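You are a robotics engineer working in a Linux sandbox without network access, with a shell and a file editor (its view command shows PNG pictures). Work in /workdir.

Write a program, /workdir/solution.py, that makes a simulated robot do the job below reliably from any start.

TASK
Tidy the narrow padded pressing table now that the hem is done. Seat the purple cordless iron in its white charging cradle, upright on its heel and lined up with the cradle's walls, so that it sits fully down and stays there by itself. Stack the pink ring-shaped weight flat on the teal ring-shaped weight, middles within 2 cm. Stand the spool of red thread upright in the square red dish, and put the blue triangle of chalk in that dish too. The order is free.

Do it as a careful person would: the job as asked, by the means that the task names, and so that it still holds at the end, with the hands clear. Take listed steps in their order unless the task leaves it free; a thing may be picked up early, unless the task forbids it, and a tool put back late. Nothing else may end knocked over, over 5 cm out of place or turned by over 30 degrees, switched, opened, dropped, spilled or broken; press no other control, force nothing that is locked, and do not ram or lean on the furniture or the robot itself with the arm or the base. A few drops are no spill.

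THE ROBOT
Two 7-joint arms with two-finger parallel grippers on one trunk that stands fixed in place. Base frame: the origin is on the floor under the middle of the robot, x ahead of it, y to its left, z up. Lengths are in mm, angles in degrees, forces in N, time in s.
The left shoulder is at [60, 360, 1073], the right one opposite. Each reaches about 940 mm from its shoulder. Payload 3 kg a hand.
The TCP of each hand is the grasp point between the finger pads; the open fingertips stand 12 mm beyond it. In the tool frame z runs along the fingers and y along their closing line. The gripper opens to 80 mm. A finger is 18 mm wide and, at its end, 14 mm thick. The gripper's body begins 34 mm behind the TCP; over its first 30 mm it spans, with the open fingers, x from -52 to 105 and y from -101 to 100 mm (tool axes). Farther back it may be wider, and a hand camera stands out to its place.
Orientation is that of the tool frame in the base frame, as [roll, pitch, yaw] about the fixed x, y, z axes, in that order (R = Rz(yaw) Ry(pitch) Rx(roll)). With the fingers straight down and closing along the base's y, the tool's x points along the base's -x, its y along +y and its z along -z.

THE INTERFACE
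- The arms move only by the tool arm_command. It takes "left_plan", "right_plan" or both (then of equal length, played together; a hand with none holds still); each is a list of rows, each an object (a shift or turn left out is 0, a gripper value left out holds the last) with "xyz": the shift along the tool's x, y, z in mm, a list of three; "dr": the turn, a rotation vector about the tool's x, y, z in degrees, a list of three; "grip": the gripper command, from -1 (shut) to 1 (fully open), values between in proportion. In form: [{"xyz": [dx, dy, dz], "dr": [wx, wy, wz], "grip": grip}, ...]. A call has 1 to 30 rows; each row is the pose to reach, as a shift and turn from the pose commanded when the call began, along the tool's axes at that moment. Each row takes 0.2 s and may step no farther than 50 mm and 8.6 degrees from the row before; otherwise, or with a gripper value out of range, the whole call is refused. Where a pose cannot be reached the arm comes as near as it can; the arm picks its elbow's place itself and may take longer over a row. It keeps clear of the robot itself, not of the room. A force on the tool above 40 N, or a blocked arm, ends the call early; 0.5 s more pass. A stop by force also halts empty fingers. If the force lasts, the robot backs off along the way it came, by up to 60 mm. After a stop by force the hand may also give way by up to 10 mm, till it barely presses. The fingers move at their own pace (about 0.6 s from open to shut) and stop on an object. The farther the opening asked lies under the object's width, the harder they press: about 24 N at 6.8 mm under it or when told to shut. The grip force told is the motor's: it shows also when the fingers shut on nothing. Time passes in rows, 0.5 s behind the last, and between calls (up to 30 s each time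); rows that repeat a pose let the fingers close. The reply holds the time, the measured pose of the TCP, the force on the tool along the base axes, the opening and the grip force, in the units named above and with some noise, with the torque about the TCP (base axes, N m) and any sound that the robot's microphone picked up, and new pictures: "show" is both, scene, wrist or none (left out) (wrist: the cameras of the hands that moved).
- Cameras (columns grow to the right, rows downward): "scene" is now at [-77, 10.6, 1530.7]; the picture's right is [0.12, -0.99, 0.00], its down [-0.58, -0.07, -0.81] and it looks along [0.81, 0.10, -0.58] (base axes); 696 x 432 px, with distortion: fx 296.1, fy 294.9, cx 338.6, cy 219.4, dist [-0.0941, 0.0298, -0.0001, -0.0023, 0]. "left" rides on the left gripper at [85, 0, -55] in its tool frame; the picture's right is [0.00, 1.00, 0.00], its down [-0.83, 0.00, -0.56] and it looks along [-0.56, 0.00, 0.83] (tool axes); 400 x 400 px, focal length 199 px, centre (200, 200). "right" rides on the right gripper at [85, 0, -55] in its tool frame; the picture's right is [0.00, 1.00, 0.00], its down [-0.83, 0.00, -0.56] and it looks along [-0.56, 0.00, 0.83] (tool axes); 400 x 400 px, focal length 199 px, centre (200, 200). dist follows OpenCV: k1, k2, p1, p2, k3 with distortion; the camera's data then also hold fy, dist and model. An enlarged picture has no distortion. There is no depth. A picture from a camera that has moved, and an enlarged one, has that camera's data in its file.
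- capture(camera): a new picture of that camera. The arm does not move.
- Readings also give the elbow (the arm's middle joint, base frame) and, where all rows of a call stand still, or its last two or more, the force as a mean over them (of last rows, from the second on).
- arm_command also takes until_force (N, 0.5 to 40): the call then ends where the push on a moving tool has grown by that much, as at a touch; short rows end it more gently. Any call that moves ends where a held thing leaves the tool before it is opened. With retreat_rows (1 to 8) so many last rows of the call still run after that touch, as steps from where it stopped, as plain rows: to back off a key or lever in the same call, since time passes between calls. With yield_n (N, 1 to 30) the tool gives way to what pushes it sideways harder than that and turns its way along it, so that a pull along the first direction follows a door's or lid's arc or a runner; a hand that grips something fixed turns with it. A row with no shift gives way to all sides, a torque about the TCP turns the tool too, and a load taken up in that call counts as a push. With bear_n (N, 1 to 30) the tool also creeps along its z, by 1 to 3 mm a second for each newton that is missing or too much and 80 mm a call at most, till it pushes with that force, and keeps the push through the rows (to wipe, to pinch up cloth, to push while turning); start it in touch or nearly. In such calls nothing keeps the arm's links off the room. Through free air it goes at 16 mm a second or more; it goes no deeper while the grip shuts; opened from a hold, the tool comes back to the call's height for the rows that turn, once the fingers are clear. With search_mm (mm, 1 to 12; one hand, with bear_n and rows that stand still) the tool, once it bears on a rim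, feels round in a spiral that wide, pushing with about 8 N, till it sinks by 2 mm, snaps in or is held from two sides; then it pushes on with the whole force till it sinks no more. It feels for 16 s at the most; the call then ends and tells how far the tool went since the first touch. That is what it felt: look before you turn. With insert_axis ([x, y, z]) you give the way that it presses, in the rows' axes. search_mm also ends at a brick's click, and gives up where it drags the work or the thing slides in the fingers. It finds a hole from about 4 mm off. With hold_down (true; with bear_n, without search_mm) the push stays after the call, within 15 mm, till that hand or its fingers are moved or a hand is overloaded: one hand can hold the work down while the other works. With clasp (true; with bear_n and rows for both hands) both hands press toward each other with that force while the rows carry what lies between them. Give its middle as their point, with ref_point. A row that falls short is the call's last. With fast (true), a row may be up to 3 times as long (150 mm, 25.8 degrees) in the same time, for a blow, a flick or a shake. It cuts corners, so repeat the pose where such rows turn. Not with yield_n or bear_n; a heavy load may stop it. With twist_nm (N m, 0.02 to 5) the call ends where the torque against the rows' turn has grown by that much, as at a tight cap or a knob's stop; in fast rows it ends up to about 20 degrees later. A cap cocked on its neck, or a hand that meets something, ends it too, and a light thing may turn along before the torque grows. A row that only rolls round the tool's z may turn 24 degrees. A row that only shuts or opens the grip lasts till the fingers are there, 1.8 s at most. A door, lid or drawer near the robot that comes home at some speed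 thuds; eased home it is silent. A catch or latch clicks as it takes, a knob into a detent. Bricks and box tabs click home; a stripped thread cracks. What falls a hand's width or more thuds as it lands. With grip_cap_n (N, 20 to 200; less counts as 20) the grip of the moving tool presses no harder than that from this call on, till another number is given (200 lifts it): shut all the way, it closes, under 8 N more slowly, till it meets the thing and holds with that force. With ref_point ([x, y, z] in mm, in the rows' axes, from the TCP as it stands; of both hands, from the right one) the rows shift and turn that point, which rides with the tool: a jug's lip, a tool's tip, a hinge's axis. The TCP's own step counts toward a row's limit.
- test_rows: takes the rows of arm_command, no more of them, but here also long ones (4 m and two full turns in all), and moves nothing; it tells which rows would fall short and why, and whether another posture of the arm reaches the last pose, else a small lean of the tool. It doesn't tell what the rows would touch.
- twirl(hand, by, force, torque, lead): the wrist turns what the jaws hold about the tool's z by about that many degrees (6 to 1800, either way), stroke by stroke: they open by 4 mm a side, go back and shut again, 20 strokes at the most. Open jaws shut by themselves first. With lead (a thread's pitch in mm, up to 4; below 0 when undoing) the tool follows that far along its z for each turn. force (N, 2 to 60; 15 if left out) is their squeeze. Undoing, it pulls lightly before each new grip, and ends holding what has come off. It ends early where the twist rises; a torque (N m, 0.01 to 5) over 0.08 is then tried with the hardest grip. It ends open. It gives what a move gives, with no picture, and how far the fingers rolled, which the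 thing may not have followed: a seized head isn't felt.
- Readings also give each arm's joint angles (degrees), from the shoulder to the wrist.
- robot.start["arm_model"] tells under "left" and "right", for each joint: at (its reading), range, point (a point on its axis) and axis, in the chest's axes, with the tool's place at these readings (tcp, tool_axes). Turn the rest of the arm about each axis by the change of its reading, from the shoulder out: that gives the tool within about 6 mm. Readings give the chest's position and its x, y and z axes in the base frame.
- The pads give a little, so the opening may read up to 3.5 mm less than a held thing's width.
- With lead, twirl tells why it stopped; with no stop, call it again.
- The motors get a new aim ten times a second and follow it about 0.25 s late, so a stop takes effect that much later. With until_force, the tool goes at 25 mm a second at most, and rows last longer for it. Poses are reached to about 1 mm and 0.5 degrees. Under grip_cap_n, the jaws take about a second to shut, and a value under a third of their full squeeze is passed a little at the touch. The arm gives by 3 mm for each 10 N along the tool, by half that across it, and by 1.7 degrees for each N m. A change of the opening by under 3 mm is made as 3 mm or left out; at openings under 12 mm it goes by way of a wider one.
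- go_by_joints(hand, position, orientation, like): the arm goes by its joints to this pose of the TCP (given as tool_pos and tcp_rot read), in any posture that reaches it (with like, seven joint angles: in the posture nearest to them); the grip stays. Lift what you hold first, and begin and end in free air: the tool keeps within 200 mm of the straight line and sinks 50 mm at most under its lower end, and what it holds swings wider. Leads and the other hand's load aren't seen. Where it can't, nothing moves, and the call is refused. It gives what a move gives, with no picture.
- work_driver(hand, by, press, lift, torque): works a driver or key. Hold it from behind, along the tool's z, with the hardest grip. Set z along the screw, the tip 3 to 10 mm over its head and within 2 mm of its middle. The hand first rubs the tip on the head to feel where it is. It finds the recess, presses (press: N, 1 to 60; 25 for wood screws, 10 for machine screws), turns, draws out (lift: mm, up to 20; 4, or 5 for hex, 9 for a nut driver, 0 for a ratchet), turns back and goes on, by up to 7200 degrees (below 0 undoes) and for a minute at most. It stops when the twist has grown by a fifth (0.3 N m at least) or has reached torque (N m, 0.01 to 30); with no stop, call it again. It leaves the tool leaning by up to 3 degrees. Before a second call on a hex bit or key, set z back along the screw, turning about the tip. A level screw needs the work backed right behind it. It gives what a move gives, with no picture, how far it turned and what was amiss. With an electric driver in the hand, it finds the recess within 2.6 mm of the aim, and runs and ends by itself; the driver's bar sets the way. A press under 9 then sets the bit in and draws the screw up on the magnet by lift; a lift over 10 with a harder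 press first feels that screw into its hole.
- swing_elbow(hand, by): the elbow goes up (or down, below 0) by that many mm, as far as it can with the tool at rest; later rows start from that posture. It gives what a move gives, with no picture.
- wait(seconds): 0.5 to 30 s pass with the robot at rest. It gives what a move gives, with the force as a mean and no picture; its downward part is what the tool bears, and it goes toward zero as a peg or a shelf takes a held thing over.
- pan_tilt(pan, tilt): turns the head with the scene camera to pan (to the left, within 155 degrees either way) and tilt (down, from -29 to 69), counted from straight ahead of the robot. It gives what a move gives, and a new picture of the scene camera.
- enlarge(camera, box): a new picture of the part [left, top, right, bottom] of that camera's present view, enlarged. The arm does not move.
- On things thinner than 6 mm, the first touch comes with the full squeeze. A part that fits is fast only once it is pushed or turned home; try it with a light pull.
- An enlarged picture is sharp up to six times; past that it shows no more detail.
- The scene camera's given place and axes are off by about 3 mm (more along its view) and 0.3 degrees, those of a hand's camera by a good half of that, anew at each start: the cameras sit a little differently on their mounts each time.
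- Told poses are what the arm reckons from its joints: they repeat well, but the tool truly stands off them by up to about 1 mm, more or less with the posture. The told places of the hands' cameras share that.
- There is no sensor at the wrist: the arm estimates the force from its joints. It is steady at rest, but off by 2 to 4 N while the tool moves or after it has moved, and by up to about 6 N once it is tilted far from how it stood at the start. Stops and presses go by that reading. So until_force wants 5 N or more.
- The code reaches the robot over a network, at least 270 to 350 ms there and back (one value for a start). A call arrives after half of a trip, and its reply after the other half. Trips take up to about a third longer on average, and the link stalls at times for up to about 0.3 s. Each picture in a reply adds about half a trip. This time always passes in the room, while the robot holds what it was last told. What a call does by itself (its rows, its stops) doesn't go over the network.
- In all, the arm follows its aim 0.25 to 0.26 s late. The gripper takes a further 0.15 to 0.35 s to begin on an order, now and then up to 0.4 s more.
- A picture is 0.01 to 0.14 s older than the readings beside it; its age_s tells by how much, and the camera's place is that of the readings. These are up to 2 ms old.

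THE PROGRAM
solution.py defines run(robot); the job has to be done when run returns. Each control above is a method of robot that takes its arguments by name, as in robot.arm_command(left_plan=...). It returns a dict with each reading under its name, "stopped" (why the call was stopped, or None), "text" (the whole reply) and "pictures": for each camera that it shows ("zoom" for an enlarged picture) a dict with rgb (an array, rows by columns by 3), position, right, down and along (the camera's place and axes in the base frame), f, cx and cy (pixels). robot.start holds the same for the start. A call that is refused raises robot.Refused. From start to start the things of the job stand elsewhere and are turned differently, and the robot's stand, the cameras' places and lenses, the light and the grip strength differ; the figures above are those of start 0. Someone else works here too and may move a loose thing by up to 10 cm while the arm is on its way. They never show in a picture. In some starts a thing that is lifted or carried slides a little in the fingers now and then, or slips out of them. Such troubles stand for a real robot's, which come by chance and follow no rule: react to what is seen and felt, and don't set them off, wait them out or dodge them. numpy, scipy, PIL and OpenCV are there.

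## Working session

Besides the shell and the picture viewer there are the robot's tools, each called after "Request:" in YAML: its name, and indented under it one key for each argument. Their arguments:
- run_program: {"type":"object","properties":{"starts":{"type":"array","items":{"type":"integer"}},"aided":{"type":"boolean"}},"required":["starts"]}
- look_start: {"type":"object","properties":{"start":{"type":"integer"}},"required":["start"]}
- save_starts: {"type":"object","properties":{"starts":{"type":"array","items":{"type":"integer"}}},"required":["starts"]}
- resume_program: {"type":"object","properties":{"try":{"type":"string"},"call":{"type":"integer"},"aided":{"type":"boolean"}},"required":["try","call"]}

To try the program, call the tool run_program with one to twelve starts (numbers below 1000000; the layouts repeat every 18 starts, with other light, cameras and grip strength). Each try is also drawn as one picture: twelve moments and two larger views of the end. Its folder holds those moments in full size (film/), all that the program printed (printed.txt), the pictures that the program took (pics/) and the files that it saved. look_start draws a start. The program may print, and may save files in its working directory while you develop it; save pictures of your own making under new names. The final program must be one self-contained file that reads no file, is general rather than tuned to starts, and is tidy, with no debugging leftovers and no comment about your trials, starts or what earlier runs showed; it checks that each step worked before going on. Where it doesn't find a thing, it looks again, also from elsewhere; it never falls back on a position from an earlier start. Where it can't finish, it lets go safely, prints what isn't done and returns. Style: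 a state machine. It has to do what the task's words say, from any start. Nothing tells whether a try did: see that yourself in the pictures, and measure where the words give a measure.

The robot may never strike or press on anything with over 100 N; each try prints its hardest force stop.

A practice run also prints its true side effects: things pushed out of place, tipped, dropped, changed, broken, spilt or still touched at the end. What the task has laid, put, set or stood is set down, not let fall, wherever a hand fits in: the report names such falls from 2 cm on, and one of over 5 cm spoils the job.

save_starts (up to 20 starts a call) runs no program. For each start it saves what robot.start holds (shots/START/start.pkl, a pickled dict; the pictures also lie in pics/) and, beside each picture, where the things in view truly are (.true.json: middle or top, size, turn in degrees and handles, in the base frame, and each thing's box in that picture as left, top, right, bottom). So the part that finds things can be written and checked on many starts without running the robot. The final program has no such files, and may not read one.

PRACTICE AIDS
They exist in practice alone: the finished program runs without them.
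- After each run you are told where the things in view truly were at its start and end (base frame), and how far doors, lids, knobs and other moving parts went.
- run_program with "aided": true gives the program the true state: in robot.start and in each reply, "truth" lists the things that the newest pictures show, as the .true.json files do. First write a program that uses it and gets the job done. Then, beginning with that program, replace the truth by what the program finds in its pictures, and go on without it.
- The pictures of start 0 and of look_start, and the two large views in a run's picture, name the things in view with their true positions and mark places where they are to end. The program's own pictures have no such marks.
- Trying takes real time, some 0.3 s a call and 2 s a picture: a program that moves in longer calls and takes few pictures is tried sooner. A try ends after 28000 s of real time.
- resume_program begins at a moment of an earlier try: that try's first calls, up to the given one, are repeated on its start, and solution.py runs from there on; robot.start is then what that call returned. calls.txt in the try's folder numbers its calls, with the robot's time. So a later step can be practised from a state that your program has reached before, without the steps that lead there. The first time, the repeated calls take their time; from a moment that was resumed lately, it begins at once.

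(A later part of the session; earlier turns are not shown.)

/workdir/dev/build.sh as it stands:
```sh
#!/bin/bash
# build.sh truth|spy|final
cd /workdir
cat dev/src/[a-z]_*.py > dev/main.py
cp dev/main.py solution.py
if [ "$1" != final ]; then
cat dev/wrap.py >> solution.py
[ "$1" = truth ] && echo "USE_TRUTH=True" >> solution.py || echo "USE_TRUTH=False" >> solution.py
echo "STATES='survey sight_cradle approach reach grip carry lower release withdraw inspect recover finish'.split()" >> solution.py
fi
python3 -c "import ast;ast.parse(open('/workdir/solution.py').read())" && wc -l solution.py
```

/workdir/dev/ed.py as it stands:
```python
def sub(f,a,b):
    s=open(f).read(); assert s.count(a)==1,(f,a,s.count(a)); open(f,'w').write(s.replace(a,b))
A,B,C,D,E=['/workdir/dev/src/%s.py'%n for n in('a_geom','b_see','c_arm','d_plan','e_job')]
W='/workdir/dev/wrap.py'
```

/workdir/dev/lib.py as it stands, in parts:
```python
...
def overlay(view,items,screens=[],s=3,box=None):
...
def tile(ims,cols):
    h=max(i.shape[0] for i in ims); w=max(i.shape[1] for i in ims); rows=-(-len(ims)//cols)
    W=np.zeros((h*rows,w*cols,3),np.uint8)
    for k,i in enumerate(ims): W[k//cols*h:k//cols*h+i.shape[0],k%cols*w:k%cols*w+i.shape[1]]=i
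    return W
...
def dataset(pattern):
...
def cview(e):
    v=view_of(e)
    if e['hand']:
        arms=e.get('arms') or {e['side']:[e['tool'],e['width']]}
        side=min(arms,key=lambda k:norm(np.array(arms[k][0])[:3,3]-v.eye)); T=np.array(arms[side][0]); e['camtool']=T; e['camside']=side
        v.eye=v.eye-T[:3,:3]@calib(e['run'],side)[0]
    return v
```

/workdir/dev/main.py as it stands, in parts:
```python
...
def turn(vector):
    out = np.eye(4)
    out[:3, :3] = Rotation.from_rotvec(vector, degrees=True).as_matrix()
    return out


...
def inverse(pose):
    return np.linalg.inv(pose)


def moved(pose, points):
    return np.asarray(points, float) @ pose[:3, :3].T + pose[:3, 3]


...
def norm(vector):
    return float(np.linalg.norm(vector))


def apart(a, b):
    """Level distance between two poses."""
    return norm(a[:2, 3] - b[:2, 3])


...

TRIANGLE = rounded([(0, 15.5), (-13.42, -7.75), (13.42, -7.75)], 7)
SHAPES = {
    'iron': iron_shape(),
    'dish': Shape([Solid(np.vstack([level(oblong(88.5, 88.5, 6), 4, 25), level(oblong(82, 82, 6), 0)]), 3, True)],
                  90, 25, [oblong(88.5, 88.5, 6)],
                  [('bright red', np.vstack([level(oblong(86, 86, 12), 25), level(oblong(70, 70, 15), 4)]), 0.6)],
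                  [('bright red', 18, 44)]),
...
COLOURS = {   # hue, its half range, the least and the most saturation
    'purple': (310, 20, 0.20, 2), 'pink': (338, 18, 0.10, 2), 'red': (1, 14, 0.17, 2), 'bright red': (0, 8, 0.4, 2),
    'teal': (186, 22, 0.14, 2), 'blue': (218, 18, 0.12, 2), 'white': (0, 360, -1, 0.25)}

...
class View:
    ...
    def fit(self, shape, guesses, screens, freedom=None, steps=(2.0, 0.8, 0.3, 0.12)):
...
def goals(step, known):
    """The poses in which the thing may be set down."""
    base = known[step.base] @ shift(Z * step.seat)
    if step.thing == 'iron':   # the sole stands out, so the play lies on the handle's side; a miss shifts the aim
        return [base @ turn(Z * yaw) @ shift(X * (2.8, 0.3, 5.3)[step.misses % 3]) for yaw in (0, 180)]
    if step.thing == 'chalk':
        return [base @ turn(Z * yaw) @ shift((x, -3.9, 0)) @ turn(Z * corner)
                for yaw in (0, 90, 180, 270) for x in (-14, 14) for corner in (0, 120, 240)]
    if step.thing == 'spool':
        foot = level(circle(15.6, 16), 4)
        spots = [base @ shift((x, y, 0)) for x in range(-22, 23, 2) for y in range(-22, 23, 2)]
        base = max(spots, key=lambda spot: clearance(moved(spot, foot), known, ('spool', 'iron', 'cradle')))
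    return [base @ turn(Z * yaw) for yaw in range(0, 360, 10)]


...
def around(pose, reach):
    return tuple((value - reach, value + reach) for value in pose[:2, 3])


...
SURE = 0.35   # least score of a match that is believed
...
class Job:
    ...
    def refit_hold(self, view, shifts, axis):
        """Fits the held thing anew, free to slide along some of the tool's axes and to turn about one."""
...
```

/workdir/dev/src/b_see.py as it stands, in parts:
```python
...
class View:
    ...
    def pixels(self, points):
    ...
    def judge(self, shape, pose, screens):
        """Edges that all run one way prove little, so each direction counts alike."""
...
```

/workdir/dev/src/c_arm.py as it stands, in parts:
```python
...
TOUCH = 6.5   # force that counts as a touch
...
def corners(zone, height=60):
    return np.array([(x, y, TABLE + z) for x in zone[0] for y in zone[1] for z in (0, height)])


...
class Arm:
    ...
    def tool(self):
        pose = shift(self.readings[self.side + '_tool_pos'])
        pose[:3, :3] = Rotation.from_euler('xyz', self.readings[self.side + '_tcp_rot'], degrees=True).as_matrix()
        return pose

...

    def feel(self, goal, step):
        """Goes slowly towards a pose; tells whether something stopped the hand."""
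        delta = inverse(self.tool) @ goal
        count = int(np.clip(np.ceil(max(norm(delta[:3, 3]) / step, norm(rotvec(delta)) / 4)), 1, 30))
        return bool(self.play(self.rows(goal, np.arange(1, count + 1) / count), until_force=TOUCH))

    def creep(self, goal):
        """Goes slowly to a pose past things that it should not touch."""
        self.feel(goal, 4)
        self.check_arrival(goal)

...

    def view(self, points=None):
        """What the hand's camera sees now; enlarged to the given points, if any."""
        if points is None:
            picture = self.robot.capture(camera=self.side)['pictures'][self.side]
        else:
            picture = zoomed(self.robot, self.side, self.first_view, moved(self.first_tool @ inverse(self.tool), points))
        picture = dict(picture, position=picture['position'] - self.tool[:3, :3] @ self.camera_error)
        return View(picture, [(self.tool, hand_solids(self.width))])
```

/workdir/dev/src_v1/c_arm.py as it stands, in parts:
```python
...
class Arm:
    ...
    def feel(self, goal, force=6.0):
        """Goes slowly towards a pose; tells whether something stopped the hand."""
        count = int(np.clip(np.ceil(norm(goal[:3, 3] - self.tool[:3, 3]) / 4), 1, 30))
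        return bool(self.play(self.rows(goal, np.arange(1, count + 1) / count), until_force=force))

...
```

```bash
cd /workdir/dev && cat src/e_job.py
```

```text
# ------------------------------------------------------------------ the job

ATTEMPTS = 7   # for each step


class Job:
    """A state machine: each state is a method that returns the next state."""

    def __init__(self, robot):
        self.robot = robot
        readings = dict(robot.start)
        self.arms = [Arm(robot, side, readings) for side in ('right', 'left')]
        self.steps = steps()
        self.table = Table(self.steps)
        self.known = self.table.known
        self.overview = None       # what the head sees when it is turned to the table
        self.step = None
        self.arm = None            # the arm that does the step
        self.watcher = None        # the arm whose camera watches it
        self.grasp = None          # the tool's planned pose in the thing's frame
        self.held = None           # the held thing's pose in the tool frame
        self.origin = None         # where it was picked up
        self.goal = None           # where it is to be set down
        self.putting_back = False
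        self.patience = 0          # moves and corrections left for this attempt
        self.troubles = 0          # met in this attempt

    def run(self):
        state = self.survey
        while state:
            try:
                state = state()
            except (Trouble, self.robot.Refused) as trouble:
                print(f'{state.__name__}: {trouble}')
                self.troubles += 1
                state = self.recover if self.troubles < 6 else self.finish

    def spend(self, reason, amount=1):
        self.patience -= amount
        if self.patience < 0:
            raise Trouble(reason)

    # -------------------------------------------------------------- looking

    def scene_view(self, zone):
        points = [corners(zone)] + [moved(pose, Z * SHAPES[name].top) for name, pose in self.known.items()
                                    if zone[0][0] < pose[0, 3] < zone[0][1]]
        return View(zoomed(self.robot, 'scene', self.overview, np.vstack(points)))

    def views(self, name):
        """Views in which a thing may show, from the handiest on."""
        (x0, x1), (y0, y1) = ZONE
        zones = [around(self.known[name], 130)] if name in self.known else []
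        zones += [((x, x + 420), (y0 + 60, y1 - 60)) for x in (x1 - 420, x0)]
        for zone in zones:
            yield self.scene_view(zone)
        for arm in self.arms[::-1]:
            for zone in zones:
                x, y = np.mean(zone, 1)
                arm.move(placed(np.clip(x - 40, 400, 600), y + 60 * arm.sign, 1235) @ DOWN)
                yield arm.view(corners(zone))
            arm.park()

    def seek(self, name):
        """Looks for a thing from ever new places; returns all that was seen on the way."""
        seen = set()
        for view in self.views(name):
            seen |= self.table.note(view)
            if name in seen or name in self.table.note(view, [name]):
                seen.add(name)
                break
        else:
            self.known.pop(name, None)
        for arm in self.arms:
            arm.park()
        return seen

    def work_view(self):
        """The watcher's view of the work."""
        if self.watcher is self.arm:
            return self.arm.view()
        iron = self.known['iron'] if self.held is None else self.arm.tool @ self.held
        outline = moved(iron, SHAPES['iron'].points * (1, 1.6, 1.1) - Z * 15)
        view = self.watcher.view(np.vstack([outline, corners(around(self.known['cradle'], 80))]))
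        view.screens.append((self.arm.tool, hand_solids(self.arm.width)))
        return view

    def check_hold(self):
        low, high = self.step.widths
        if not low <= self.arm.width <= high:
            if self.held is not None:
                self.table.put(self.step.thing, self.arm.tool @ self.held, TABLE, 50)
            self.held = None
            raise Trouble(f'the {self.step.thing} is not in the fingers (opening {self.arm.width:.0f} mm)')

    def refit_hold(self, view, shifts, axis):
        """Fits the held thing anew, free to slide along some of the tool's axes and to turn about one."""
        tool, shape = self.arm.tool, SHAPES[self.step.thing]
        screens = self.table.screens(self.step.thing)
        twists = [(way, 0 * way) for way in shifts] + [(np.cross(np.radians(axis), self.held[:3, 3]), axis)]
        guesses = [tool @ turn(axis * angle) @ self.held for angle in (0, -8, 8)]
        match = view.fit(shape, guesses, screens, (np.array(twists) @ tool[:3, :3].T).reshape(-1, 6))
        if match.score >= max(SURE, view.judge(shape, tool @ self.held, screens).score + 0.03):
            self.held = inverse(tool) @ match.pose

    def measure_hold(self):
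        """Follows the held thing where it has slid or swung between the pads. Returns the view of the work."""
        self.check_hold()
        if self.watcher is not self.arm:   # a lean towards one pad shows only along the fingers
            self.refit_hold(self.arm.view(), [], Z)
        view = self.work_view()
        self.refit_hold(view, [X, Z], Y)
        return view

    def watch(self, wanted=()):
        """Checks the hold, and plans the goal anew from what is seen of the held thing and its base."""
        view = self.measure_hold()
        view.screens.append((self.arm.tool @ self.held, SHAPES[self.step.thing].solids))
        self.table.note(view, wanted, [self.step.thing])
        self.plan_goal()

    # -------------------------------------------------------------- choosing poses

    def awkwardness(self, tool):
        """Grows as the wrist turns away from its easy middle; infinite beyond its range."""
        if tool[2, 0] > 0.7:
            return abs(heading(tool[:3, 2])) / 10 if tool[0, 2] > 0 else np.inf
        yaw = heading(-tool[:3, 0])
        outward = heading(tool[:3, 3] - self.arm.shoulder[:3, 3])
        return abs(yaw) / 25 if -110 < yaw - outward < 140 else np.inf

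    def best(self, options, opening, without, turn_cost):
        """Of (option, tool pose) pairs, the one that leaves the hand most room at the least twist."""
        points, rated = hand_points(opening), []
        for option, tool in options:
            cost = self.awkwardness(tool) + turn_cost * norm(rotvec(inverse(self.arm.tool) @ tool))
            room = clearance(moved(tool, points), self.known, without) if cost < np.inf else 0
            if room > 0.5:
                rated.append((min(room, 14) - cost, option))
        if not rated:
            raise Trouble('there is no room for the hand')
        return max(rated, key=lambda entry: entry[0])[1]

    def plan_grasp(self):
        step, pose = self.step, self.known[self.step.thing]
        self.grasp = self.best([(grasp, pose @ grasp) for grasp in grasps(step.thing)], step.opening, [step.thing], 0.02)
        return pose @ self.grasp

    def plan_goal(self):
        if self.putting_back:
            self.goal = self.origin
            return
        options = [(goal, goal @ inverse(self.held)) for goal in goals(self.step, self.known)]
        options = [(goal, tool) for goal, tool in options if norm(rotvec(inverse(self.arm.tool) @ tool)) < 120]
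        self.goal = self.best(options, self.arm.width + 7, [], 0.04)

    def hover_height(self, start, end):
        """The least height of the tool at which hand and load pass over all that lies on their way."""
        points = np.vstack([hand_points(self.arm.width)[::2], moved(self.held, SHAPES[self.step.thing].points)])
        for height in np.arange(max(start[2, 3], end[2, 3] + 20), end[2, 3] + 130, 5):
            a, b = (shift(Z * (height - pose[2, 3])) @ pose for pose in (start, end))
            path = np.vstack([moved(between(a, b, share), points) for share in np.linspace(0, 1, 14)])
            if clearance(path[path[:, 2] < TABLE + 75], self.known) > 14 and clearance(path, self.known) > 0:
                return height
        raise Trouble('the way is blocked')

    # -------------------------------------------------------------- states

    def survey(self):
        """Looks the table over with the hands out of the way, and takes up the first step that is not done."""
        for arm in self.arms:
            arm.park()
        self.overview = self.overview or View(self.robot.pan_tilt(pan=0, tilt=45)['pictures']['scene'])
        seen = self.table.note(self.scene_view(ZONE))
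        for step in self.steps:
            if step.attempts >= ATTEMPTS:
                continue
            for name in (step.thing, step.base):
                if name not in seen and not (step.thing in seen and is_done(step, self.known)):
                    seen |= self.seek(name)
            if is_done(step, self.known):
                continue
            if step.thing in seen and step.base in seen:
                return self.begin(step)
            print(f'survey: cannot see the {step.base if step.thing in seen else step.thing}')
            step.attempts += 3
        return self.finish

    def begin(self, step):
        step.attempts += 1
        self.step, self.patience, self.troubles, self.putting_back = step, 24, 0, False
        if step.thing == 'iron':
            self.arm, self.watcher = self.arms
            return self.sight_cradle
        places = [self.known[step.thing], self.known[step.base]]
        self.arm = min(self.arms, key=lambda arm: max(abs(apart(arm.shoulder, place) - 520) for place in places))
        self.watcher = self.arm
        return self.approach

    def sight_cradle(self):
        """The iron will fill the view of the hand that holds it, so the other hand watches from the side.

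        Both measure the cradle first, each across its own line of sight."""
        arm, watcher = self.arm, self.watcher
        x, y = self.known['cradle'][:2, 3]
        watcher.move(placed(x - 70, y + 225, TABLE + 245, -90) @ turn(Y * -48) @ DOWN)
        start = backed(self.plan_grasp(), 150)
        beside = (inverse(start) @ self.known['cradle'])[1, 3]
        arm.swing(shift(Z * 120) @ start, 'level')
        arm.move(shift(Z * 50) @ start @ shift((0, beside, 30)))
        sights = []
        for hand in (arm, watcher):
            if 'cradle' not in self.table.note(hand.view(corners(around(self.known['cradle'], 110))), ['cradle']):
                raise Trouble(f'the {hand.side} hand does not see the cradle')
            sights.append(self.known['cradle'][1, 3])
        if abs(sights[1] - sights[0]) > 9:
            raise Trouble('the hands see the cradle in different places')
        watcher.camera_error += watcher.tool[1, :3] * (sights[1] - sights[0])
        self.known['cradle'][1, 3] = sights[0]
        return self.approach

    def approach(self):
        """Brings the open hand before the thing and looks whether it is where it was."""
        step = self.step
        tool = self.plan_grasp()
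        self.arm.move(backed(tool, step.stops[0]))
        if abs(self.arm.width - step.opening) > 2:
            self.arm.grip(step.opening)
        if step.thing not in self.table.note(self.arm.view(), [step.thing]):
            raise Trouble(f'the hand does not see the {step.thing}')
        if is_done(step, self.known):
            return self.survey
        miss = inverse(tool) @ self.plan_grasp()
        if norm(miss[:3, 3]) > 15 or norm(rotvec(miss)) > 15:
            self.spend(f'the {step.thing} does not keep its place', 2)
            return self.approach
        return self.reach

    def reach(self):
        """Closes in stop by stop; backs out if the thing has moved or the hand meets something."""
        step, arm = self.step, self.arm
        arm.move(backed(self.known[step.thing] @ self.grasp, step.stops[0]))
        for distance in step.stops[1:]:
            tool = self.known[step.thing] @ self.grasp
            blocked = arm.feel(backed(tool, distance), 4)
            if self.watcher is arm:   # closing on nothing does no harm, so the thing need not show between the fingers
                self.table.note(arm.view(), [step.thing])
            else:
                blocked |= not any(step.thing in self.table.note(look()) for look in (self.work_view, arm.view))
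            if not blocked:
                miss = inverse(tool) @ self.known[step.thing] @ self.grasp
                if norm(miss[:3, 3]) < 5 and norm(rotvec(miss)) < 10:
                    continue
            arm.move(backed(arm.tool, step.stops[0] - distance), 25)
            self.spend(f'the hand cannot get round the {step.thing}', 3)
            return self.approach
        return self.grip

    def grip(self):
        step, arm = self.step, self.arm
        if step.thing == 'iron':
            arm.grip(LOOSE)
            arm.move(self.known['iron'] @ self.grasp @ HOOK, 5)
        arm.grip(0)
        self.check_hold()
        self.origin = self.known.pop(step.thing)
        self.held = inverse(arm.tool) @ self.origin
        if step.thing != 'iron':   # the fingers push a light thing to their middle
            self.held[1, 3] = inverse(self.grasp)[1, 3]
        self.watch()
        return self.carry

    def carry(self):
        """Lifts the thing and takes it to above its goal, one short leg at a time."""
        arm = self.arm
        start, end = arm.tool, self.goal @ inverse(self.held)
        height = self.hover_height(start, end)
        lifted, above = (shift(Z * (height - pose[2, 3])) @ pose for pose in (start, end))
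        rest = inverse(start) @ above
        if norm(rest[:3, 3]) < 3 and norm(rotvec(rest)) < 4:
            return self.lower
        self.spend(f'the {self.step.thing} does not get to its place')
        leg = lifted if height > start[2, 3] + 3 else between(start, above, 130 / max(130, apart(start, above)))
        try:
            arm.move(leg, 25)
        finally:
            self.check_hold()
        self.watch()
        return self.carry

    def lower(self):
        """Sets the thing down by touch and makes sure that it has come to rest where it should."""
        arm = self.arm
        end = self.goal @ inverse(self.held)
        above = shift(Z * (arm.tool[2, 3] - end[2, 3])) @ end
        arm.move(above, 10)
        touched = arm.feel(shift(-Z * 8) @ end, 1.5)
        self.measure_hold()
        if touched and abs((arm.tool @ self.held - self.goal)[2, 3]) < 6:
            return self.release
        self.step.misses += 1
        arm.move(above, 15)
        self.spend(f'the {self.step.thing} does not go down in its place', 3)
        self.watch([self.step.base])
        return self.carry

    def release(self):
        """Opens the fingers no wider than there is room."""
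        step, arm = self.step, self.arm
        self.table.put(step.thing, arm.tool @ self.held, self.goal[2, 3], 4)
        self.held = None
        arm.grip(min(arm.width + step.slack, step.opening))
        return self.withdraw

    def withdraw(self):
        """Draws the hand clear of the thing: straight up, or out of the iron's loop the way it went in."""
        step, arm = self.step, self.arm
        if arm.posture == 'down':
            arm.move(shift(Z * max(0, TABLE + 125 - arm.tool[2, 3])) @ arm.tool, 20)
        elif apart(arm.tool, self.known['iron']) < 90:
            entry = backed(self.known['iron'] @ self.grasp, 3)
            if arm.tool[2, 3] > entry[2, 3] + 12 and apart(arm.tool, entry) < 20:
                arm.creep(entry)
            arm.grip(step.opening)
            arm.creep(backed(entry, 50))
            arm.move(backed(entry, step.stops[0]), 20)
        return self.inspect

    def inspect(self):
        """Measures from close by how the thing has come to rest."""
        step, view = self.step, self.arm.view()
        self.table.note(view, [step.thing, step.base])
        if step.thing == 'iron':
            self.table.note_lean(view, 'iron')
        return self.survey

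    def recover(self):
        """Puts back what the hand holds, or else sets it down where it is; an empty hand looks before it leaves."""
        arm = self.arm
        if arm is None:
            return self.survey
        if self.held is None:
            self.table.note(arm.view())
            return self.withdraw
        self.check_hold()
        if not self.putting_back:
            self.putting_back, self.patience = True, 12
            self.watch()
            return self.carry
        arm.feel(shift(Z * (TABLE - 5 - (arm.tool @ self.held)[2, 3])) @ arm.tool, 2)
        self.goal = arm.tool @ self.held
        return self.release

    def finish(self):
        undone = [step.words for step in self.steps if not is_done(step, self.known)]
        print('Not done: ' + '; '.join(undone) if undone else 'All done.')


def run(robot):
    Job(robot).run()
```

```bash
cd /workdir/dev && cp -r src src_bak1 && python3 - <<'EOF'
exec(open('/workdir/dev/ed.py').read())
# 1 watcher offset
sub(C,'''    def view(self, points=None):
        """What the hand's camera sees now; enlarged to the given points, if any."""''','''    def view(self, points=None, error=0.0):
        """What the hand's camera sees now; enlarged to the given points, if any, and rid of a known error."""''')
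sub(C,"self.tool[:3, :3] @ self.camera_error)\n        return View","self.tool[:3, :3] @ self.camera_error - error)\n        return View")
sub(E,"        watcher.camera_error += watcher.tool[1, :3] * (sights[1] - sights[0])\n","        self.watch_error = Y * (sights[1] - sights[0])\n")
sub(E,"corners(around(self.known['cradle'], 80))]))","corners(around(self.known['cradle'], 80))]), self.watch_error)")
sub(E,"        self.grasp = None  ","        self.watch_error = 0.0     # by which that camera misjudges places when it watches from the side\n        self.grasp = None  ")
# 2 creep
sub(C,"def feel(self, goal, step):","def feel(self, goal, step, force=TOUCH):")
sub(C,"until_force=TOUCH))","until_force=force))")
sub(C,"        self.feel(goal, 4)\n","        self.feel(goal, 4, 2 * TOUCH)\n")
# 3 roll only when the opening grew
sub(E,"        if self.watcher is not self.arm:   # a lean towards one pad shows only along the fingers\n            self.refit_hold(self.arm.view(), [], Z)",
"""        if self.watcher is not self.arm and abs(self.arm.width - self.held_width) > 0.4:
            self.held_width = self.arm.width   # a lean towards one pad spreads the fingers and shows only along them
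            self.refit_hold(self.arm.view(), [], Z)""")
sub(E,"        self.origin = None  ","        self.held_width = 0.0      # the opening at which that pose was measured\n        self.origin = None  ")
sub(E,"        self.held = inverse(arm.tool) @ self.origin\n","        self.held, self.held_width = inverse(arm.tool) @ self.origin, arm.width\n")
# 4
sub(D,"for x in (-14, 14)","for x in (-11, 11)")
sub(A,"'red': (1, 14, 0.17, 2)","'red': (1, 14, 0.13, 2)")
sub(A,"'blue': (218, 18, 0.12, 2)","'blue': (218, 18, 0.10, 2)")
EOF
cat evalhold.py; ls; ls ../runs | tail; grep -h "grip\|carry" ../runs/019_*41*/forces.txt | head -20
```

```text
exec(open('/workdir/dev/case.py').read().split('if __name__')[0]); exec(open('/workdir/dev/src/e_job.py').read())
from types import SimpleNamespace as NS
rng=np.random.default_rng(0); R={}
for e in dataset(sys.argv[1]):
    if e.get('held') is None or e['state'] not in('grip','carry','lower'): continue
    n=e['thing']
    if len(sys.argv)>2 and n not in sys.argv[2:]: continue
    v=cview(e); t=Table(steps()); t.known.update(e['known']); H=inverse(e['tool'])@e['T'][n]; roll=bool(n=='iron' and e['own'])
    c=np.array([0,0,SHAPES[n].top/2])
    for k in range(3):
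        P=np.eye(4) if k==0 else turn(Z*rng.uniform(-8,8)) if roll else shift([rng.uniform(-6,6),0,rng.uniform(-6,6)])@turn(Y*rng.uniform(-6,6))
        j=NS(arm=NS(tool=e['tool']),step=NS(thing=n),table=t,held=P@H)
        Job.refit_hold(j,v,*(([],Z) if roll else ([X,Z],Y)))
        d=moved(j.held,c)-moved(H,c); a=rotvec(j.held@inverse(H))[2 if roll else 1]
        R.setdefault((n+' roll'*roll,k>0),[]).append([d[0],d[2],a,v.judge(SHAPES[n],e['tool']@j.held,t.screens(n)).score,e['raw'][n]['tilt'],int(e['run'].split('start')[1]),e['call']])
np.set_printoptions(suppress=True,linewidth=200)
for k,r in sorted(R.items()):
    r=np.array(r); w=r[np.argmax(np.hypot(r[:,0],r[:,1])+np.abs(r[:,2])*('iron' in k[0]))]
    print(k,len(r),'mean',r[:,:4].mean(0).round(2),'sd',r[:,:3].std(0).round(1),'minscore %.2f'%r[:,3].min(),'worst',w.round(1))
base.py
build.sh
calib2.py
calib3.py
calib_iron.py
case.py
d_job_old.py
e1.py
e2.py
e3.py
e4.py
e5.py
e6.py
ed.py
evalfind.py
evalhold.py
hues.py
hues2.py
iron.json
iron2.json
ironlog.py
kin.py
lib.py
main.py
mont.py
pk.py
rect.py
report.py
show.py
src
src_bak1
src_v1
wrap.py
018_start38
018_start39
018_start40
018_start41
018_start42
018_start43
019_start23
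019_start35
019_start36
019_start41
20 grip arm_command [593.4, 15.4, 1017.3] [180.0, -81.9, 2.6] [0.8, -0.4, 2.4] [-0.35, 0.58, 0.24] 57.0 0.2 None
21 grip arm_command [596.2, 15.3, 1036.7] [-133.0, -90.0, -45.1] [1.4, -1.0, -2.9] [-0.16, 0.42, 0.04] 57.0 0.6 None
22 grip arm_command [596.1, 14.9, 1037.3] [-105.9, -90.0, -72.4] [1.3, -3.0, 1.4] [-0.42, 0.55, 0.01] 54.0 31.3 None
25 carry arm_command [596.5, 15.3, 1103.9] [-11.2, -90.0, -166.9] [1.1, -1.1, -8.9] [-0.16, 0.27, 0.15] 54.0 31.1 None
28 carry arm_command [708.8, 80.2, 1102.9] [39.2, -90.0, 142.9] [1.7, -1.7, -8.3] [-0.19, 0.51, 0.35] 54.0 31.2 None
31 carry arm_command [788.1, 128.6, 1102.8] [15.7, -89.8, 167.7] [0.7, -2.3, -9.1] [-0.38, 0.29, 0.31] 54.0 31.1 None
56 grip arm_command [347.5, 123.1, 910.9] [-180.0, 0.3, 153.8] [0.1, -0.7, 0.9] [-0.09, -0.09, 0.0] 37.4 30.8 None
58 carry arm_command [347.0, 122.9, 955.0] [-180.0, 0.3, 153.7] [0.5, -0.1, 1.2] [-0.13, -0.01, 0.0] 37.4 31.7 None
60 carry arm_command [373.5, 67.8, 955.0] [179.9, 0.4, 166.2] [1.0, 0.3, 1.4] [-0.14, -0.01, 0.0] 20.0 0.1 stopped in row 4 (right hand): the held thing left the tool; the commanded pose is now the measured one
74 grip arm_command [355.9, 104.2, 911.9] [179.5, -0.2, 159.6] [0.8, 0.2, 1.4] [-0.22, 0.07, 0.13] 37.0 31.0 None
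76 carry arm_command [355.5, 104.0, 955.4] [179.6, -0.2, 159.5] [1.3, -0.1, 0.4] [-0.04, 0.09, -0.01] 37.0 30.9 None
78 carry arm_command [393.7, 27.4, 955.5] [179.6, -0.4, 175.1] [-0.3, -0.1, 1.3] [-0.18, -0.07, 0.11] 37.0 31.0 None
102 grip arm_command [583.5, -44.4, 935.1] [179.8, -0.1, 180.0] [1.4, -0.8, 1.5] [0.01, 0.0, -0.06] 27.0 31.0 None
104 carry arm_command [582.9, -44.7, 978.8] [179.8, -0.1, 180.0] [1.6, -0.1, -0.4] [-0.31, 0.01, 0.08] 27.0 30.6 None
106 carry arm_command [469.3, 18.2, 978.3] [179.7, -0.3, 177.5] [0.5, -0.4, 1.2] [-0.09, 0.09, 0.03] 27.0 31.3 None
108 carry arm_command [426.4, 42.7, 978.6] [-179.9, 0.3, 176.4] [0.5, -1.0, 1.9] [-0.22, 0.12, -0.13] 27.0 31.0 None
125 grip arm_command [453.2, 153.7, 912.8] [-179.9, -0.4, -160.2] [0.4, 0.0, 0.0] [0.17, 0.14, 0.05] 63.6 31.4 None
127 carry arm_command [452.4, 153.0, 946.2] [-179.9, -0.4, -160.2] [-1.5, -0.5, -5.7] [0.16, -0.24, 0.08] 63.6 31.4 None
129 carry arm_command [581.3, 132.8, 946.5] [-179.9, -0.3, -160.2] [-2.3, 1.4, -4.9] [-0.16, -0.13, -0.03] 63.6 30.6 None
131 carry arm_command [664.0, 118.4, 949.0] [-180.0, -0.6, -169.8] [-3.7, -0.3, -4.1] [0.09, -0.27, -0.15] 63.6 30.4 None
```

```bash
cd /workdir/dev && python3 - <<'EOF'
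exec(open('/workdir/dev/ed.py').read())
sub(E,"""        if self.watcher is not self.arm and abs(self.arm.width - self.held_width) > 0.4:
            self.held_width = self.arm.width   # a lean towards one pad spreads the fingers and shows only along them
            self.refit_hold(self.arm.view(), [], Z)""","""        self.openings.append(self.arm.width)
        if self.watcher is not self.arm and np.ptp(self.openings) > 0.5:
            self.refit_hold(self.arm.view(), [], Z)   # a lean that spreads the fingers shows only along them""")
sub(E,"        self.held_width = 0.0      # the opening at which that pose was measured\n","        self.openings = []         # of the fingers since they shut on it\n")
sub(E,"self.held, self.held_width = inverse(arm.tool) @ self.origin, arm.width","self.held, self.openings = inverse(arm.tool) @ self.origin, []")
EOF
python3 evalhold.py '019_*'
python3 - <<'EOF'
exec(open('/workdir/dev/ed.py').read())
sub(E,"""        guesses = [tool @ turn(axis * angle) @ self.held for angle in (0, -8, 8)]
        match = view.fit(shape, guesses, screens, (np.array(twists) @ tool[:3, :3].T).reshape(-1, 6))
        if match.score >= max(SURE, view.judge(shape, tool @ self.held, screens).score + 0.03):
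""","""        freedom, last = (np.array(twists) @ tool[:3, :3].T).reshape(-1, 6), tool @ self.held
        matches = [view.fit(shape, [tool @ turn(axis * angle) @ self.held], screens, freedom) for angle in (0, -8, 8)]
        match = max(matches, key=lambda match: match.score - 0.005 * norm((match.pose - last)[:3, 3]))
        if match.score >= max(SURE - 0.1, view.judge(shape, last, screens).score + 0.03):
""")
sub(E,"[2, 3]) < 6:\n            return self.release","[2, 3]) < 7:\n            return self.release")
EOF
python3 evalhold.py '019_*'
```

```text
('chalk', False) 21 mean [ 1.86 -2.05  2.01  0.65] sd [2.3 1.9 2.7] minscore 0.43 worst [ 7.7 -5.3 -0.6  0.6  0.  36.  80. ]
('chalk', True) 42 mean [ 1.57 -2.25  1.98  0.64] sd [3.  2.1 3.3] minscore 0.06 worst [ 7.8 -5.3 -0.2  0.6  0.  36.  80. ]
('iron', False) 21 mean [0.69 0.99 0.06 0.62] sd [2.1 1.  0.5] minscore 0.48 worst [-6.8 -0.7  1.1  0.5  0.  41.  24. ]
('iron', True) 42 mean [0.88 1.1  0.1  0.62] sd [1.8 1.  0.5] minscore 0.48 worst [-7.  -0.7  1.2  0.5  0.  41.  24. ]
('iron roll', False) 21 mean [0.3  0.   0.06 0.42] sd [0.4 0.  0.6] minscore 0.29 worst [ 0.6  0.   1.9  0.4  0.  23.  23. ]
('iron roll', True) 42 mean [ 0.19  0.   -0.2   0.43] sd [0.7 0.  0.8] minscore 0.16 worst [ 1.1  0.  -2.8  0.2  0.  41.  32. ]
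('pink ring', False) 19 mean [-0.61 -0.36 -0.15  0.67] sd [0.5 0.4 0.2] minscore 0.62 worst [ -1.5  -0.   -0.5   0.7   0.   41.  135. ]
('pink ring', True) 38 mean [-0.65 -0.51 -0.12  0.68] sd [0.5 0.4 0.4] minscore 0.58 worst [  1.3  -1.2   1.3   0.6   0.   41.  132. ]
('spool', False) 18 mean [-0.39 -0.04  0.02  0.57] sd [0.6 0.2 0.2] minscore 0.41 worst [ -1.5   0.1   0.    0.6   0.   23.  103. ]
('spool', True) 36 mean [-1.38  0.32 -0.22  0.57] sd [1.6 0.7 0.8] minscore 0.41 worst [ -7.6   3.2  -2.2   0.5   0.   36.  101. ]
('chalk', False) 21 mean [ 1.81 -2.01  1.97  0.65] sd [2.3 1.9 2.7] minscore 0.43 worst [ 7.7 -5.3 -0.6  0.6  0.  36.  80. ]
('chalk', True) 42 mean [ 1.43 -1.99  1.93  0.65] sd [2.9 2.1 3.3] minscore 0.31 worst [ 7.8 -5.3 -0.2  0.6  0.  36.  80. ]
('iron', False) 21 mean [1.03 1.1  0.   0.62] sd [1.3 0.9 0.5] minscore 0.48 worst [ 2.9  3.4  0.1  0.5  0.  35.  24. ]
('iron', True) 42 mean [1.06 1.15 0.06 0.62] sd [1.3 0.9 0.5] minscore 0.48 worst [ 3.1  3.4  0.2  0.5  0.  35.  24. ]
('iron roll', False) 21 mean [0.3  0.   0.06 0.42] sd [0.4 0.  0.6] minscore 0.29 worst [ 0.6  0.   1.9  0.4  0.  23.  23. ]
('iron roll', True) 42 mean [ 0.16  0.   -0.09  0.43] sd [0.6 0.  0.8] minscore 0.27 worst [-0.2 -0.   3.   0.4  0.  41.  36. ]
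('pink ring', False) 19 mean [-0.6  -0.37 -0.13  0.67] sd [0.5 0.3 0.2] minscore 0.62 worst [ -1.2  -0.8  -0.    0.6   0.   35.  108. ]
('pink ring', True) 38 mean [-0.64 -0.52 -0.1   0.68] sd [0.5 0.4 0.4] minscore 0.58 worst [  1.3  -1.2   1.3   0.6   0.   41.  132. ]
('spool', False) 18 mean [-0.37 -0.05  0.03  0.57] sd [0.5 0.2 0.2] minscore 0.41 worst [-1.2 -0.3 -0.3  0.5  0.  36.  95. ]
('spool', True) 36 mean [-1.09  0.21 -0.08  0.57] sd [1.7 0.8 0.7] minscore 0.38 worst [ -7.3   3.   -2.    0.5   0.   36.  101. ]
```

```bash
cd /workdir/dev && cat case.py lib.py show.py; grep -n "" ../runs/019_start36/forces.txt | sed -n 28,50p | cut -c1-200
```

```text
# case.py run call name [run call name ...] : what find() sees
exec(open('/workdir/dev/lib.py').read())
for f in ('c_arm','d_plan'): exec(open(f'/workdir/dev/src/{f}.py').read())
def setup(e):
    v=cview(e); t=Table(steps()); t.known.update(e.get('known',{}))
    if e.get('held') is not None: v.screens.append((e['tool']@e['held'],SHAPES[e['thing']].solids))
    return v,t
if __name__=='__main__':
  ims=[]; a=sys.argv[1:]
  for run,call,n in zip(a[::3],a[1::3],a[2::3]):
    e=[e for e in dataset(run) if e['call']==int(call)][0]; v,t=setup(e); T=e['T'][n]; scr=t.screens(n); S=SHAPES[n]
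    f=lambda m:'%.2f v%.2f %s'%(m.score,m.visible,err(n,m.pose,T).round(1))
    tm=v.fit(S,[T],scr); m=t.find(v,n,True); m=m if m.pose is not None else Match(T)
    print(run,call,n,e['state'],'dist %.0f'%norm(v.eye-T[:3,3]),'| true:',f(tm),'| stayed:',f(v.fit(S,[t.known[n]],scr)) if n in t.known else '-','| chosen:',f(m))
    px=v.pixels(moved(T,S.points)); c=(px.min(0)+px.max(0))/2; r=(px.max(0)-px.min(0)).max()*.5+25; box=np.r_[c-r,c+r].clip(0)
    s=max(1,int(round(210/r))); im=overlay(v,[(S,T,(0,255,0)),(S,m.pose,(0,255,255))],scr,s,box); ims.append(cv2.resize(im,(420,int(420*im.shape[0]/im.shape[1]))))
  cv2.imwrite('/tmp/m.png',tile(ims,3))
import glob,json,pickle,time,sys,os
import numpy as np,cv2
for f in ('a_geom','b_see'): exec(open(f'/workdir/dev/src/{f}.py').read())
def loadpic(png):
    d=json.load(open(png[:-4]+'.json')); d={k:(np.array(v) if isinstance(v,list) else v) for k,v in d.items()}
    d['rgb']=cv2.imread(png)[:,:,::-1].copy(); return d
NAMES={'cordless iron':'iron','iron charging base':'cradle','red sorting dish':'dish','tailors chalk':'chalk','thread spool':'spool'}
def true_poses(things,prev=None):
    out={}; ws=[t for t in things if t['name']=='pattern weight']
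    for t in things:
        n=NAMES.get(t['name'])
        if t['name']=='pattern weight':
            if len(ws)==2: n=['pink ring','teal ring'][ws.index(t)]
            elif prev and 'pink ring' in prev and 'teal ring' in prev: n=min(['pink ring','teal ring'],key=lambda k:np.linalg.norm(prev[k][:3,3]+[0,0,7]-t['centre']))
            else: n='pink ring'
        if n is None: continue
        if n=='cradle': out[n]=placed(*t.get('top',t.get('centre'))[:2],897,t['yaw']); continue
        h={'iron':125,'dish':12.5,'chalk':4,'spool':26}.get(n,7)
        P=placed(*t['centre'][:2],t['centre'][2]-h,t['yaw'])
        if n=='chalk': P=P@shift([0,-3.7,0])
        out[n]=P
    return out
def tool_of(pic):
    C=np.eye(4); C[:3,:3]=np.column_stack([pic['right'],pic['down'],pic['along']]); C[:3,3]=pic['position']
    M=np.eye(4); M[:3,:3]=np.array([[0,1,0],[-0.8261,0,-0.5635],[-0.5635,0,0.8261]]).T; M[:3,3]=[85,0,-55]
    return C@inverse(M)
def overlay(view,items,screens=[],s=3,box=None):
    im=cv2.resize(view.picture['rgb'][:,:,::-1],None,fx=s,fy=s,interpolation=cv2.INTER_CUBIC)
    for shape,pose,col in items:
        p,n,l,_=view.contour(shape,pose,screens)
        for u,nn,ll in zip(view.pixels(p),n,l):
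            t=np.array([-nn[1],nn[0]])*ll*0.25
            cv2.line(im,tuple(np.rint(((u-t)*s-.5)*16).astype(int)),tuple(np.rint(((u+t)*s-.5)*16).astype(int)),col,1,cv2.LINE_AA,4)
    if box is not None: im=im[int(box[1]*s):int(box[3]*s),int(box[0]*s):int(box[2]*s)]
    return im
def err(n,P,T):
    d=(inverse(T)@P); per=SHAPES[n].period
    return np.r_[d[:3,3],wrapped(yaw_of(d),per) if per else 0]
def tile(ims,cols):
    h=max(i.shape[0] for i in ims); w=max(i.shape[1] for i in ims); rows=-(-len(ims)//cols)
    W=np.zeros((h*rows,w*cols,3),np.uint8)
    for k,i in enumerate(ims): W[k//cols*h:k//cols*h+i.shape[0],k%cols*w:k%cols*w+i.shape[1]]=i
    return W
import hashlib
def dataset(pattern):
    out=[]
    for d in sorted(glob.glob('/workdir/runs/'+pattern)):
        if not os.path.exists(d+'/log.json'): continue
        cache=d+'/md5.json'
        if not os.path.exists(cache): json.dump({hashlib.md5(cv2.imread(f)[:,:,::-1].copy().tobytes()).hexdigest():f for f in glob.glob(d+'/pics/*.png')},open(cache,'w'))
        M=json.load(open(cache))
        for e in json.load(open(d+'/log.json')):
            if e['md5'] not in M: continue
            e['png']=M[e['md5']]; e['run']=os.path.basename(d); e['T']={k:np.array(v) for k,v in e['T'].items()}
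            for k in ('tool','held'):
                if e.get(k) is not None: e[k]=np.array(e[k])
            if 'known' in e: e['known']={k:np.array(v) for k,v in e['known'].items()}
            out.append(e)
    return out
def view_of(e):
    pic=loadpic(e['png']); arms=[(np.array(t),w) for t,w in e['arms'].values()] if 'arms' in e else [(e['tool'],e['width'])] if 'tool' in e else []
    e['hand']=any(np.linalg.norm(pic['position']-t[:3,3])<110 for t,w in arms); e['own']='tool' in e and np.linalg.norm(pic['position']-e['tool'][:3,3])<110
    return View(pic,[(t,hand_solids(w)) for t,w in arms] if e['hand'] else [])
def others(e,n): return [(P,SHAPES[k].solids) for k,P in e['T'].items() if k!=n]
def finger_offset(v,tool,w):
    keep=v.screens; v.screens=[(tool,hand_solids(w)[-1:])]
    m=v.fit(Shape(finger_solids(w)),[tool],[],np.hstack([tool[:3,:3].T,np.zeros((3,3))]),(1.4,0.6,0.25,0.1)); v.screens=keep
    return (inverse(tool)@m.pose)[:3,3],m.score
_CAL={}
def calib(run,side):
    f=f'/workdir/runs/{run}/cal.json'
    if not os.path.exists(f):
        C={}
        for e in dataset(run):
            if e['cam'] in('left','right') and e['state'] in('approach','inspect') and len(C.get(e['cam'],[]))<3:
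                T,w=(np.array(e['arms'][e['cam']][0]),e['arms'][e['cam']][1]) if 'arms' in e else (e['tool'],e['width'])
                C.setdefault(e['cam'],[]).append(finger_offset(View(loadpic(e['png'])),T,w)[0])
        json.dump({k:np.median(v,0).tolist() for k,v in C.items()},open(f,'w'))
    return np.array(json.load(open(f)).get(side,[0,0,0])),1
def cview(e):
    v=view_of(e)
    if e['hand']:
        arms=e.get('arms') or {e['side']:[e['tool'],e['width']]}
        side=min(arms,key=lambda k:norm(np.array(arms[k][0])[:3,3]-v.eye)); T=np.array(arms[side][0]); e['camtool']=T; e['camside']=side
        v.eye=v.eye-T[:3,:3]@calib(e['run'],side)[0]
    return v
# show.py pattern 'python filter on e' cols size [max]
exec(open('/workdir/dev/lib.py').read())
sys.path.insert(0,'/workdir/dev'); from mont import mont
D=[e for e in dataset(sys.argv[1]) if eval(sys.argv[2])][:int(sys.argv[5]) if len(sys.argv)>5 else 16]
print([(e['run'][4:],e['call'],e['state']) for e in D]); mont([e['png'] for e in D],'/tmp/m.png',int(sys.argv[3]),int(sys.argv[4]))
28:54 approach arm_command [544.2, -2.2, 1012.6] [179.8, 0.1, 138.8] [-0.8, -0.7, 1.4] [0.08, -0.28, 0.07] 61.2 0.0 None
29:55 approach arm_command [544.4, -2.4, 1012.8] [179.7, 0.1, 138.8] [-0.7, -0.5, 1.2] [0.06, -0.29, 0.07] 54.2 0.1 None
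30:57 reach arm_command [548.3, -1.9, 1010.8] [-180.0, -0.3, 140.3] [0.2, 0.4, 1.2] [-0.03, -0.09, 0.11] 54.2 0.0 None
31:58 reach arm_command [549.5, -2.2, 950.3] [-179.6, 0.0, 140.3] [0.3, 0.4, 2.0] [0.03, -0.07, 0.09] 54.2 0.0 None
32:60 reach arm_command [549.9, -2.0, 1010.7] [-179.6, 0.0, 140.3] [0.5, -1.1, -0.6] [0.1, 0.0, -0.06] 54.2 0.0 None
33:61 approach arm_command [552.4, -82.5, 1010.7] [179.9, 0.4, -156.1] [0.2, 0.4, 0.4] [0.0, 0.03, 0.08] 54.2 0.1 None
34:63 reach arm_command [553.8, -80.9, 1011.6] [180.0, -0.2, -158.5] [-0.3, -0.2, 0.2] [0.05, -0.17, -0.03] 54.2 0.1 None
35:64 reach arm_command [553.4, -81.2, 951.2] [180.0, -0.2, -158.5] [-0.1, -0.4, 1.6] [0.14, -0.1, 0.18] 54.2 0.0 None
36:66 reach arm_command [552.8, -81.1, 910.4] [-179.8, 0.2, -156.4] [-0.2, 0.5, 1.3] [0.06, -0.1, 0.0] 54.2 0.1 None
37:68 grip arm_command [552.9, -81.1, 910.5] [-179.8, 0.2, -156.4] [-0.1, 0.5, 1.2] [0.05, -0.09, 0.0] 37.4 35.0 None
38:70 carry arm_command [553.0, -81.1, 955.0] [-179.8, 0.2, -156.4] [0.6, 0.0, -1.1] [0.0, 0.0, -0.09] 37.4 35.0 None
39:72 carry arm_command [464.2, 14.3, 955.0] [-179.9, 0.3, -146.1] [0.6, -0.5, -0.4] [0.23, -0.09, 0.18] 37.4 34.5 None
40:74 carry arm_command [447.2, 34.2, 954.8] [-179.9, -4.0, -144.0] [1.6, -1.7, 0.4] [0.25, 0.05, 0.12] 37.4 34.9 None
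41:76 carry arm_command [447.3, 36.7, 954.9] [-179.8, 0.6, -144.0] [0.7, -0.4, 1.2] [0.15, -0.04, 0.05] 37.4 35.6 None
42:78 lower arm_command [447.8, 36.0, 955.2] [-179.7, -0.1, -144.0] [0.2, -0.3, 1.4] [0.09, -0.02, 0.05] 37.4 34.4 None
43:79 lower arm_command [447.6, 36.2, 914.6] [-179.7, -0.1, -144.0] [1.1, 0.3, 1.9] [0.07, 0.05, 0.16] 37.4 34.9 stopped in row 27 (right hand): the force on the tool changed by as much as was asked; 
44:81 release arm_command [447.6, 36.1, 914.6] [-179.7, -0.1, -144.0] [1.0, 0.2, 1.7] [0.09, 0.04, 0.16] 44.4 0.2 None
45:82 withdraw arm_command [447.5, 35.5, 1021.8] [-179.7, -0.1, -144.0] [0.2, -1.4, -1.8] [0.24, 0.04, -0.09] 44.4 0.1 None
46:84 survey arm_command [430.9, -360.6, 1249.7] [-179.9, 0.0, -179.7] [0.0, 0.4, -0.3] [0.07, 0.05, 0.1] 44.4 0.0 None
47:86 approach arm_command [600.9, -81.8, 1034.5] [179.9, 0.0, -179.9] [0.0, 0.0, 0.5] [-0.01, -0.08, 0.14] 44.4 0.0 None
48:87 approach arm_command [600.8, -82.0, 1034.7] [179.9, 0.0, -179.9] [-0.1, 0.0, 0.6] [-0.01, -0.08, 0.13] 60.5 0.0 None
49:89 reach arm_command [599.9, -83.1, 1034.8] [179.9, 0.0, 179.5] [0.7, 0.9, -0.2] [-0.05, 0.07, 0.04] 60.5 0.0 None
50:90 reach arm_command [599.8, -82.1, 973.9] [179.9, -0.1, -179.9] [1.3, -0.2, 1.6] [0.09, 0.11, 0.28] 60.5 0.1 None
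```

```bash
cd /workdir/dev && cat > e7.py <<'EOF'
exec(open('/workdir/dev/case.py').read().split('if __name__')[0])
ims=[]
for run,call in (('019_start36',80),('019_start36',71),('019_start41',77),('019_start23',None),('019_start35',None)):
    D=[e for e in dataset(run) if e.get('held') is not None and e['thing']=='chalk' and (call is None or e['call']==call)]
    e=D[-1]; v=cview(e); T=e['T']['chalk']; S=SHAPES['chalk']; print(e['raw']['chalk'])
    px=v.pixels(moved(T,S.points)); c=(px.min(0)+px.max(0))/2; r=60; box=np.r_[c-r,c+r].clip(0)
    ims.append(overlay(v,[(S,T,(0,255,0))],[],4,box))
cv2.imwrite('/tmp/m.png',tile(ims,3))
EOF
python3 e7.py
```

```text
{'name': 'tailors chalk', 'centre': [447.0, 34.0, 905.0], 'size': [41.0, 38.0, 8.0], 'yaw': -145.0, 'tilt': 0, 'foot_top_z': [901.0, 909.0]}
{'name': 'tailors chalk', 'centre': [552.0, -83.0, 945.0], 'size': [41.0, 38.0, 8.0], 'yaw': -158.0, 'tilt': 0, 'foot_top_z': [941.0, 949.0]}
{'name': 'tailors chalk', 'centre': [355.0, 105.0, 945.0], 'size': [41.0, 38.0, 8.0], 'yaw': -21.0, 'tilt': 0, 'foot_top_z': [941.0, 949.0]}
{'name': 'tailors chalk', 'centre': [392.0, 26.0, 906.0], 'size': [41.0, 38.0, 8.0], 'yaw': -7.0, 'tilt': 3, 'foot_top_z': [901.0, 911.0]}
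{'name': 'tailors chalk', 'centre': [396.0, -23.0, 906.0], 'size': [41.0, 38.0, 8.0], 'yaw': -59.0, 'tilt': 2, 'foot_top_z': [901.0, 910.0]}
```

View /tmp/m.png

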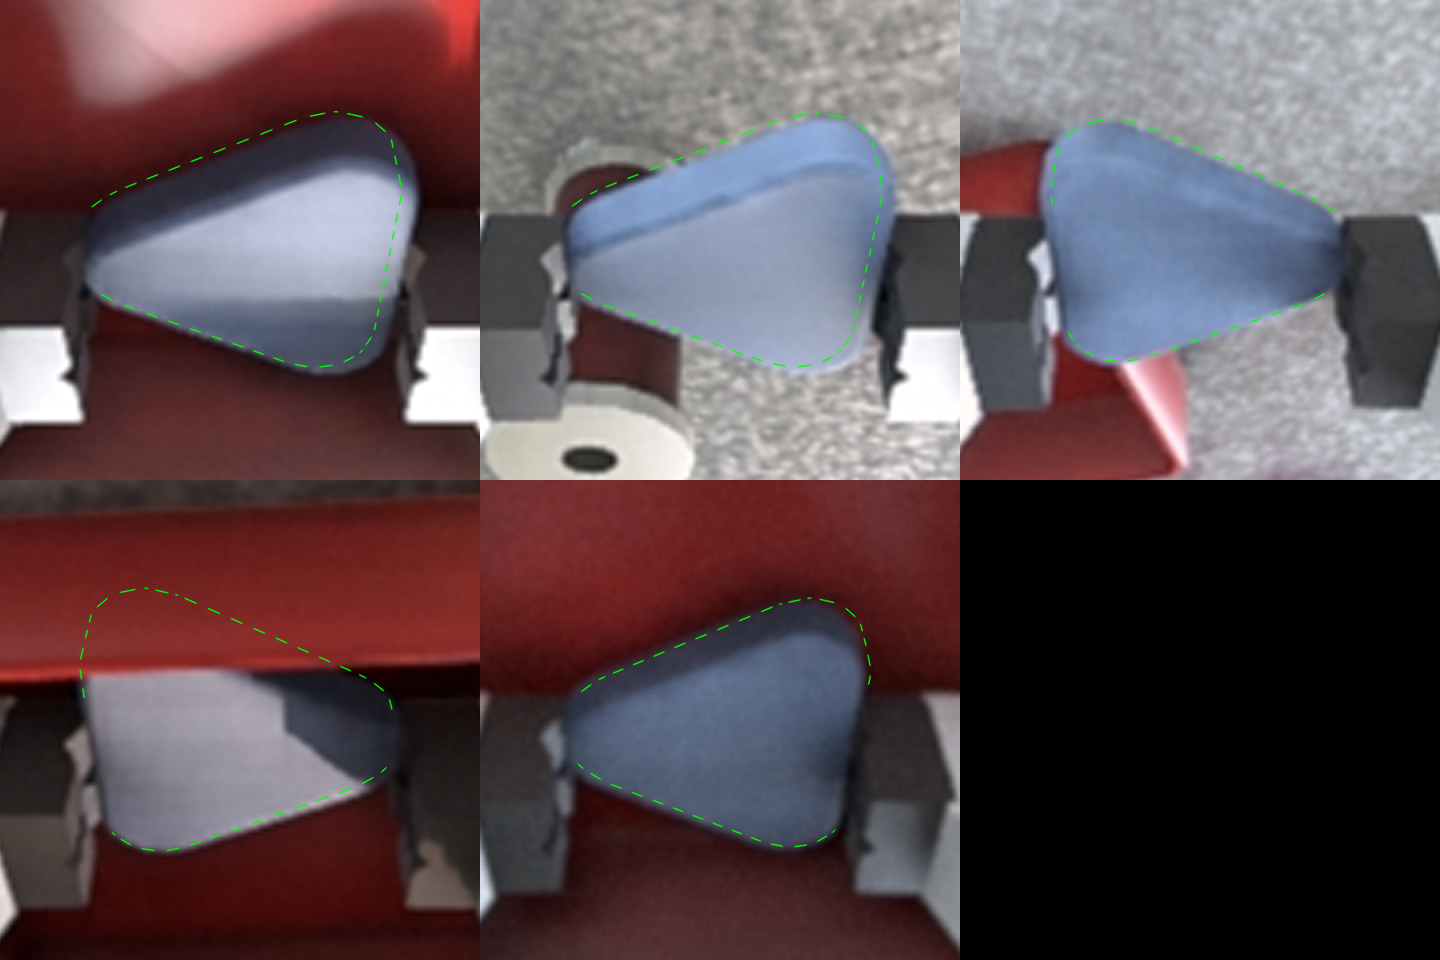

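```bash
cd /workdir/dev && python3 - <<'EOF'
exec(open('/workdir/dev/ed.py').read())
sub(A,"(13.42, -7.75)], 7)","(13.42, -7.75)], 7.3)")
sub(E,'''        """Grows as the wrist turns away from its easy middle; infinite beyond its range."""''',
'''        """Grows as the wrist turns away from the favoured heading; infinite beyond its range."""''')
sub(E,"        return abs(yaw) / 25 if","        favoured = (-50, 0, 0, 50)[self.step.attempts % 4]   # later attempts come from other sides\n        return abs(yaw - favoured) / 25 if")
sub(E,"""        self.arm = min(self.arms, key=lambda arm: max(abs(apart(arm.shoulder, place) - 520) for place in places))
        self.watcher = self.arm
""","""        arms = sorted(self.arms, key=lambda arm: max(abs(apart(arm.shoulder, place) - 520) for place in places))
        self.arm = self.watcher = arms[step.attempts == 5]   # the handier one, but once the other
""")
EOF
./build.sh spy
```

```text
1179 solution.py
```

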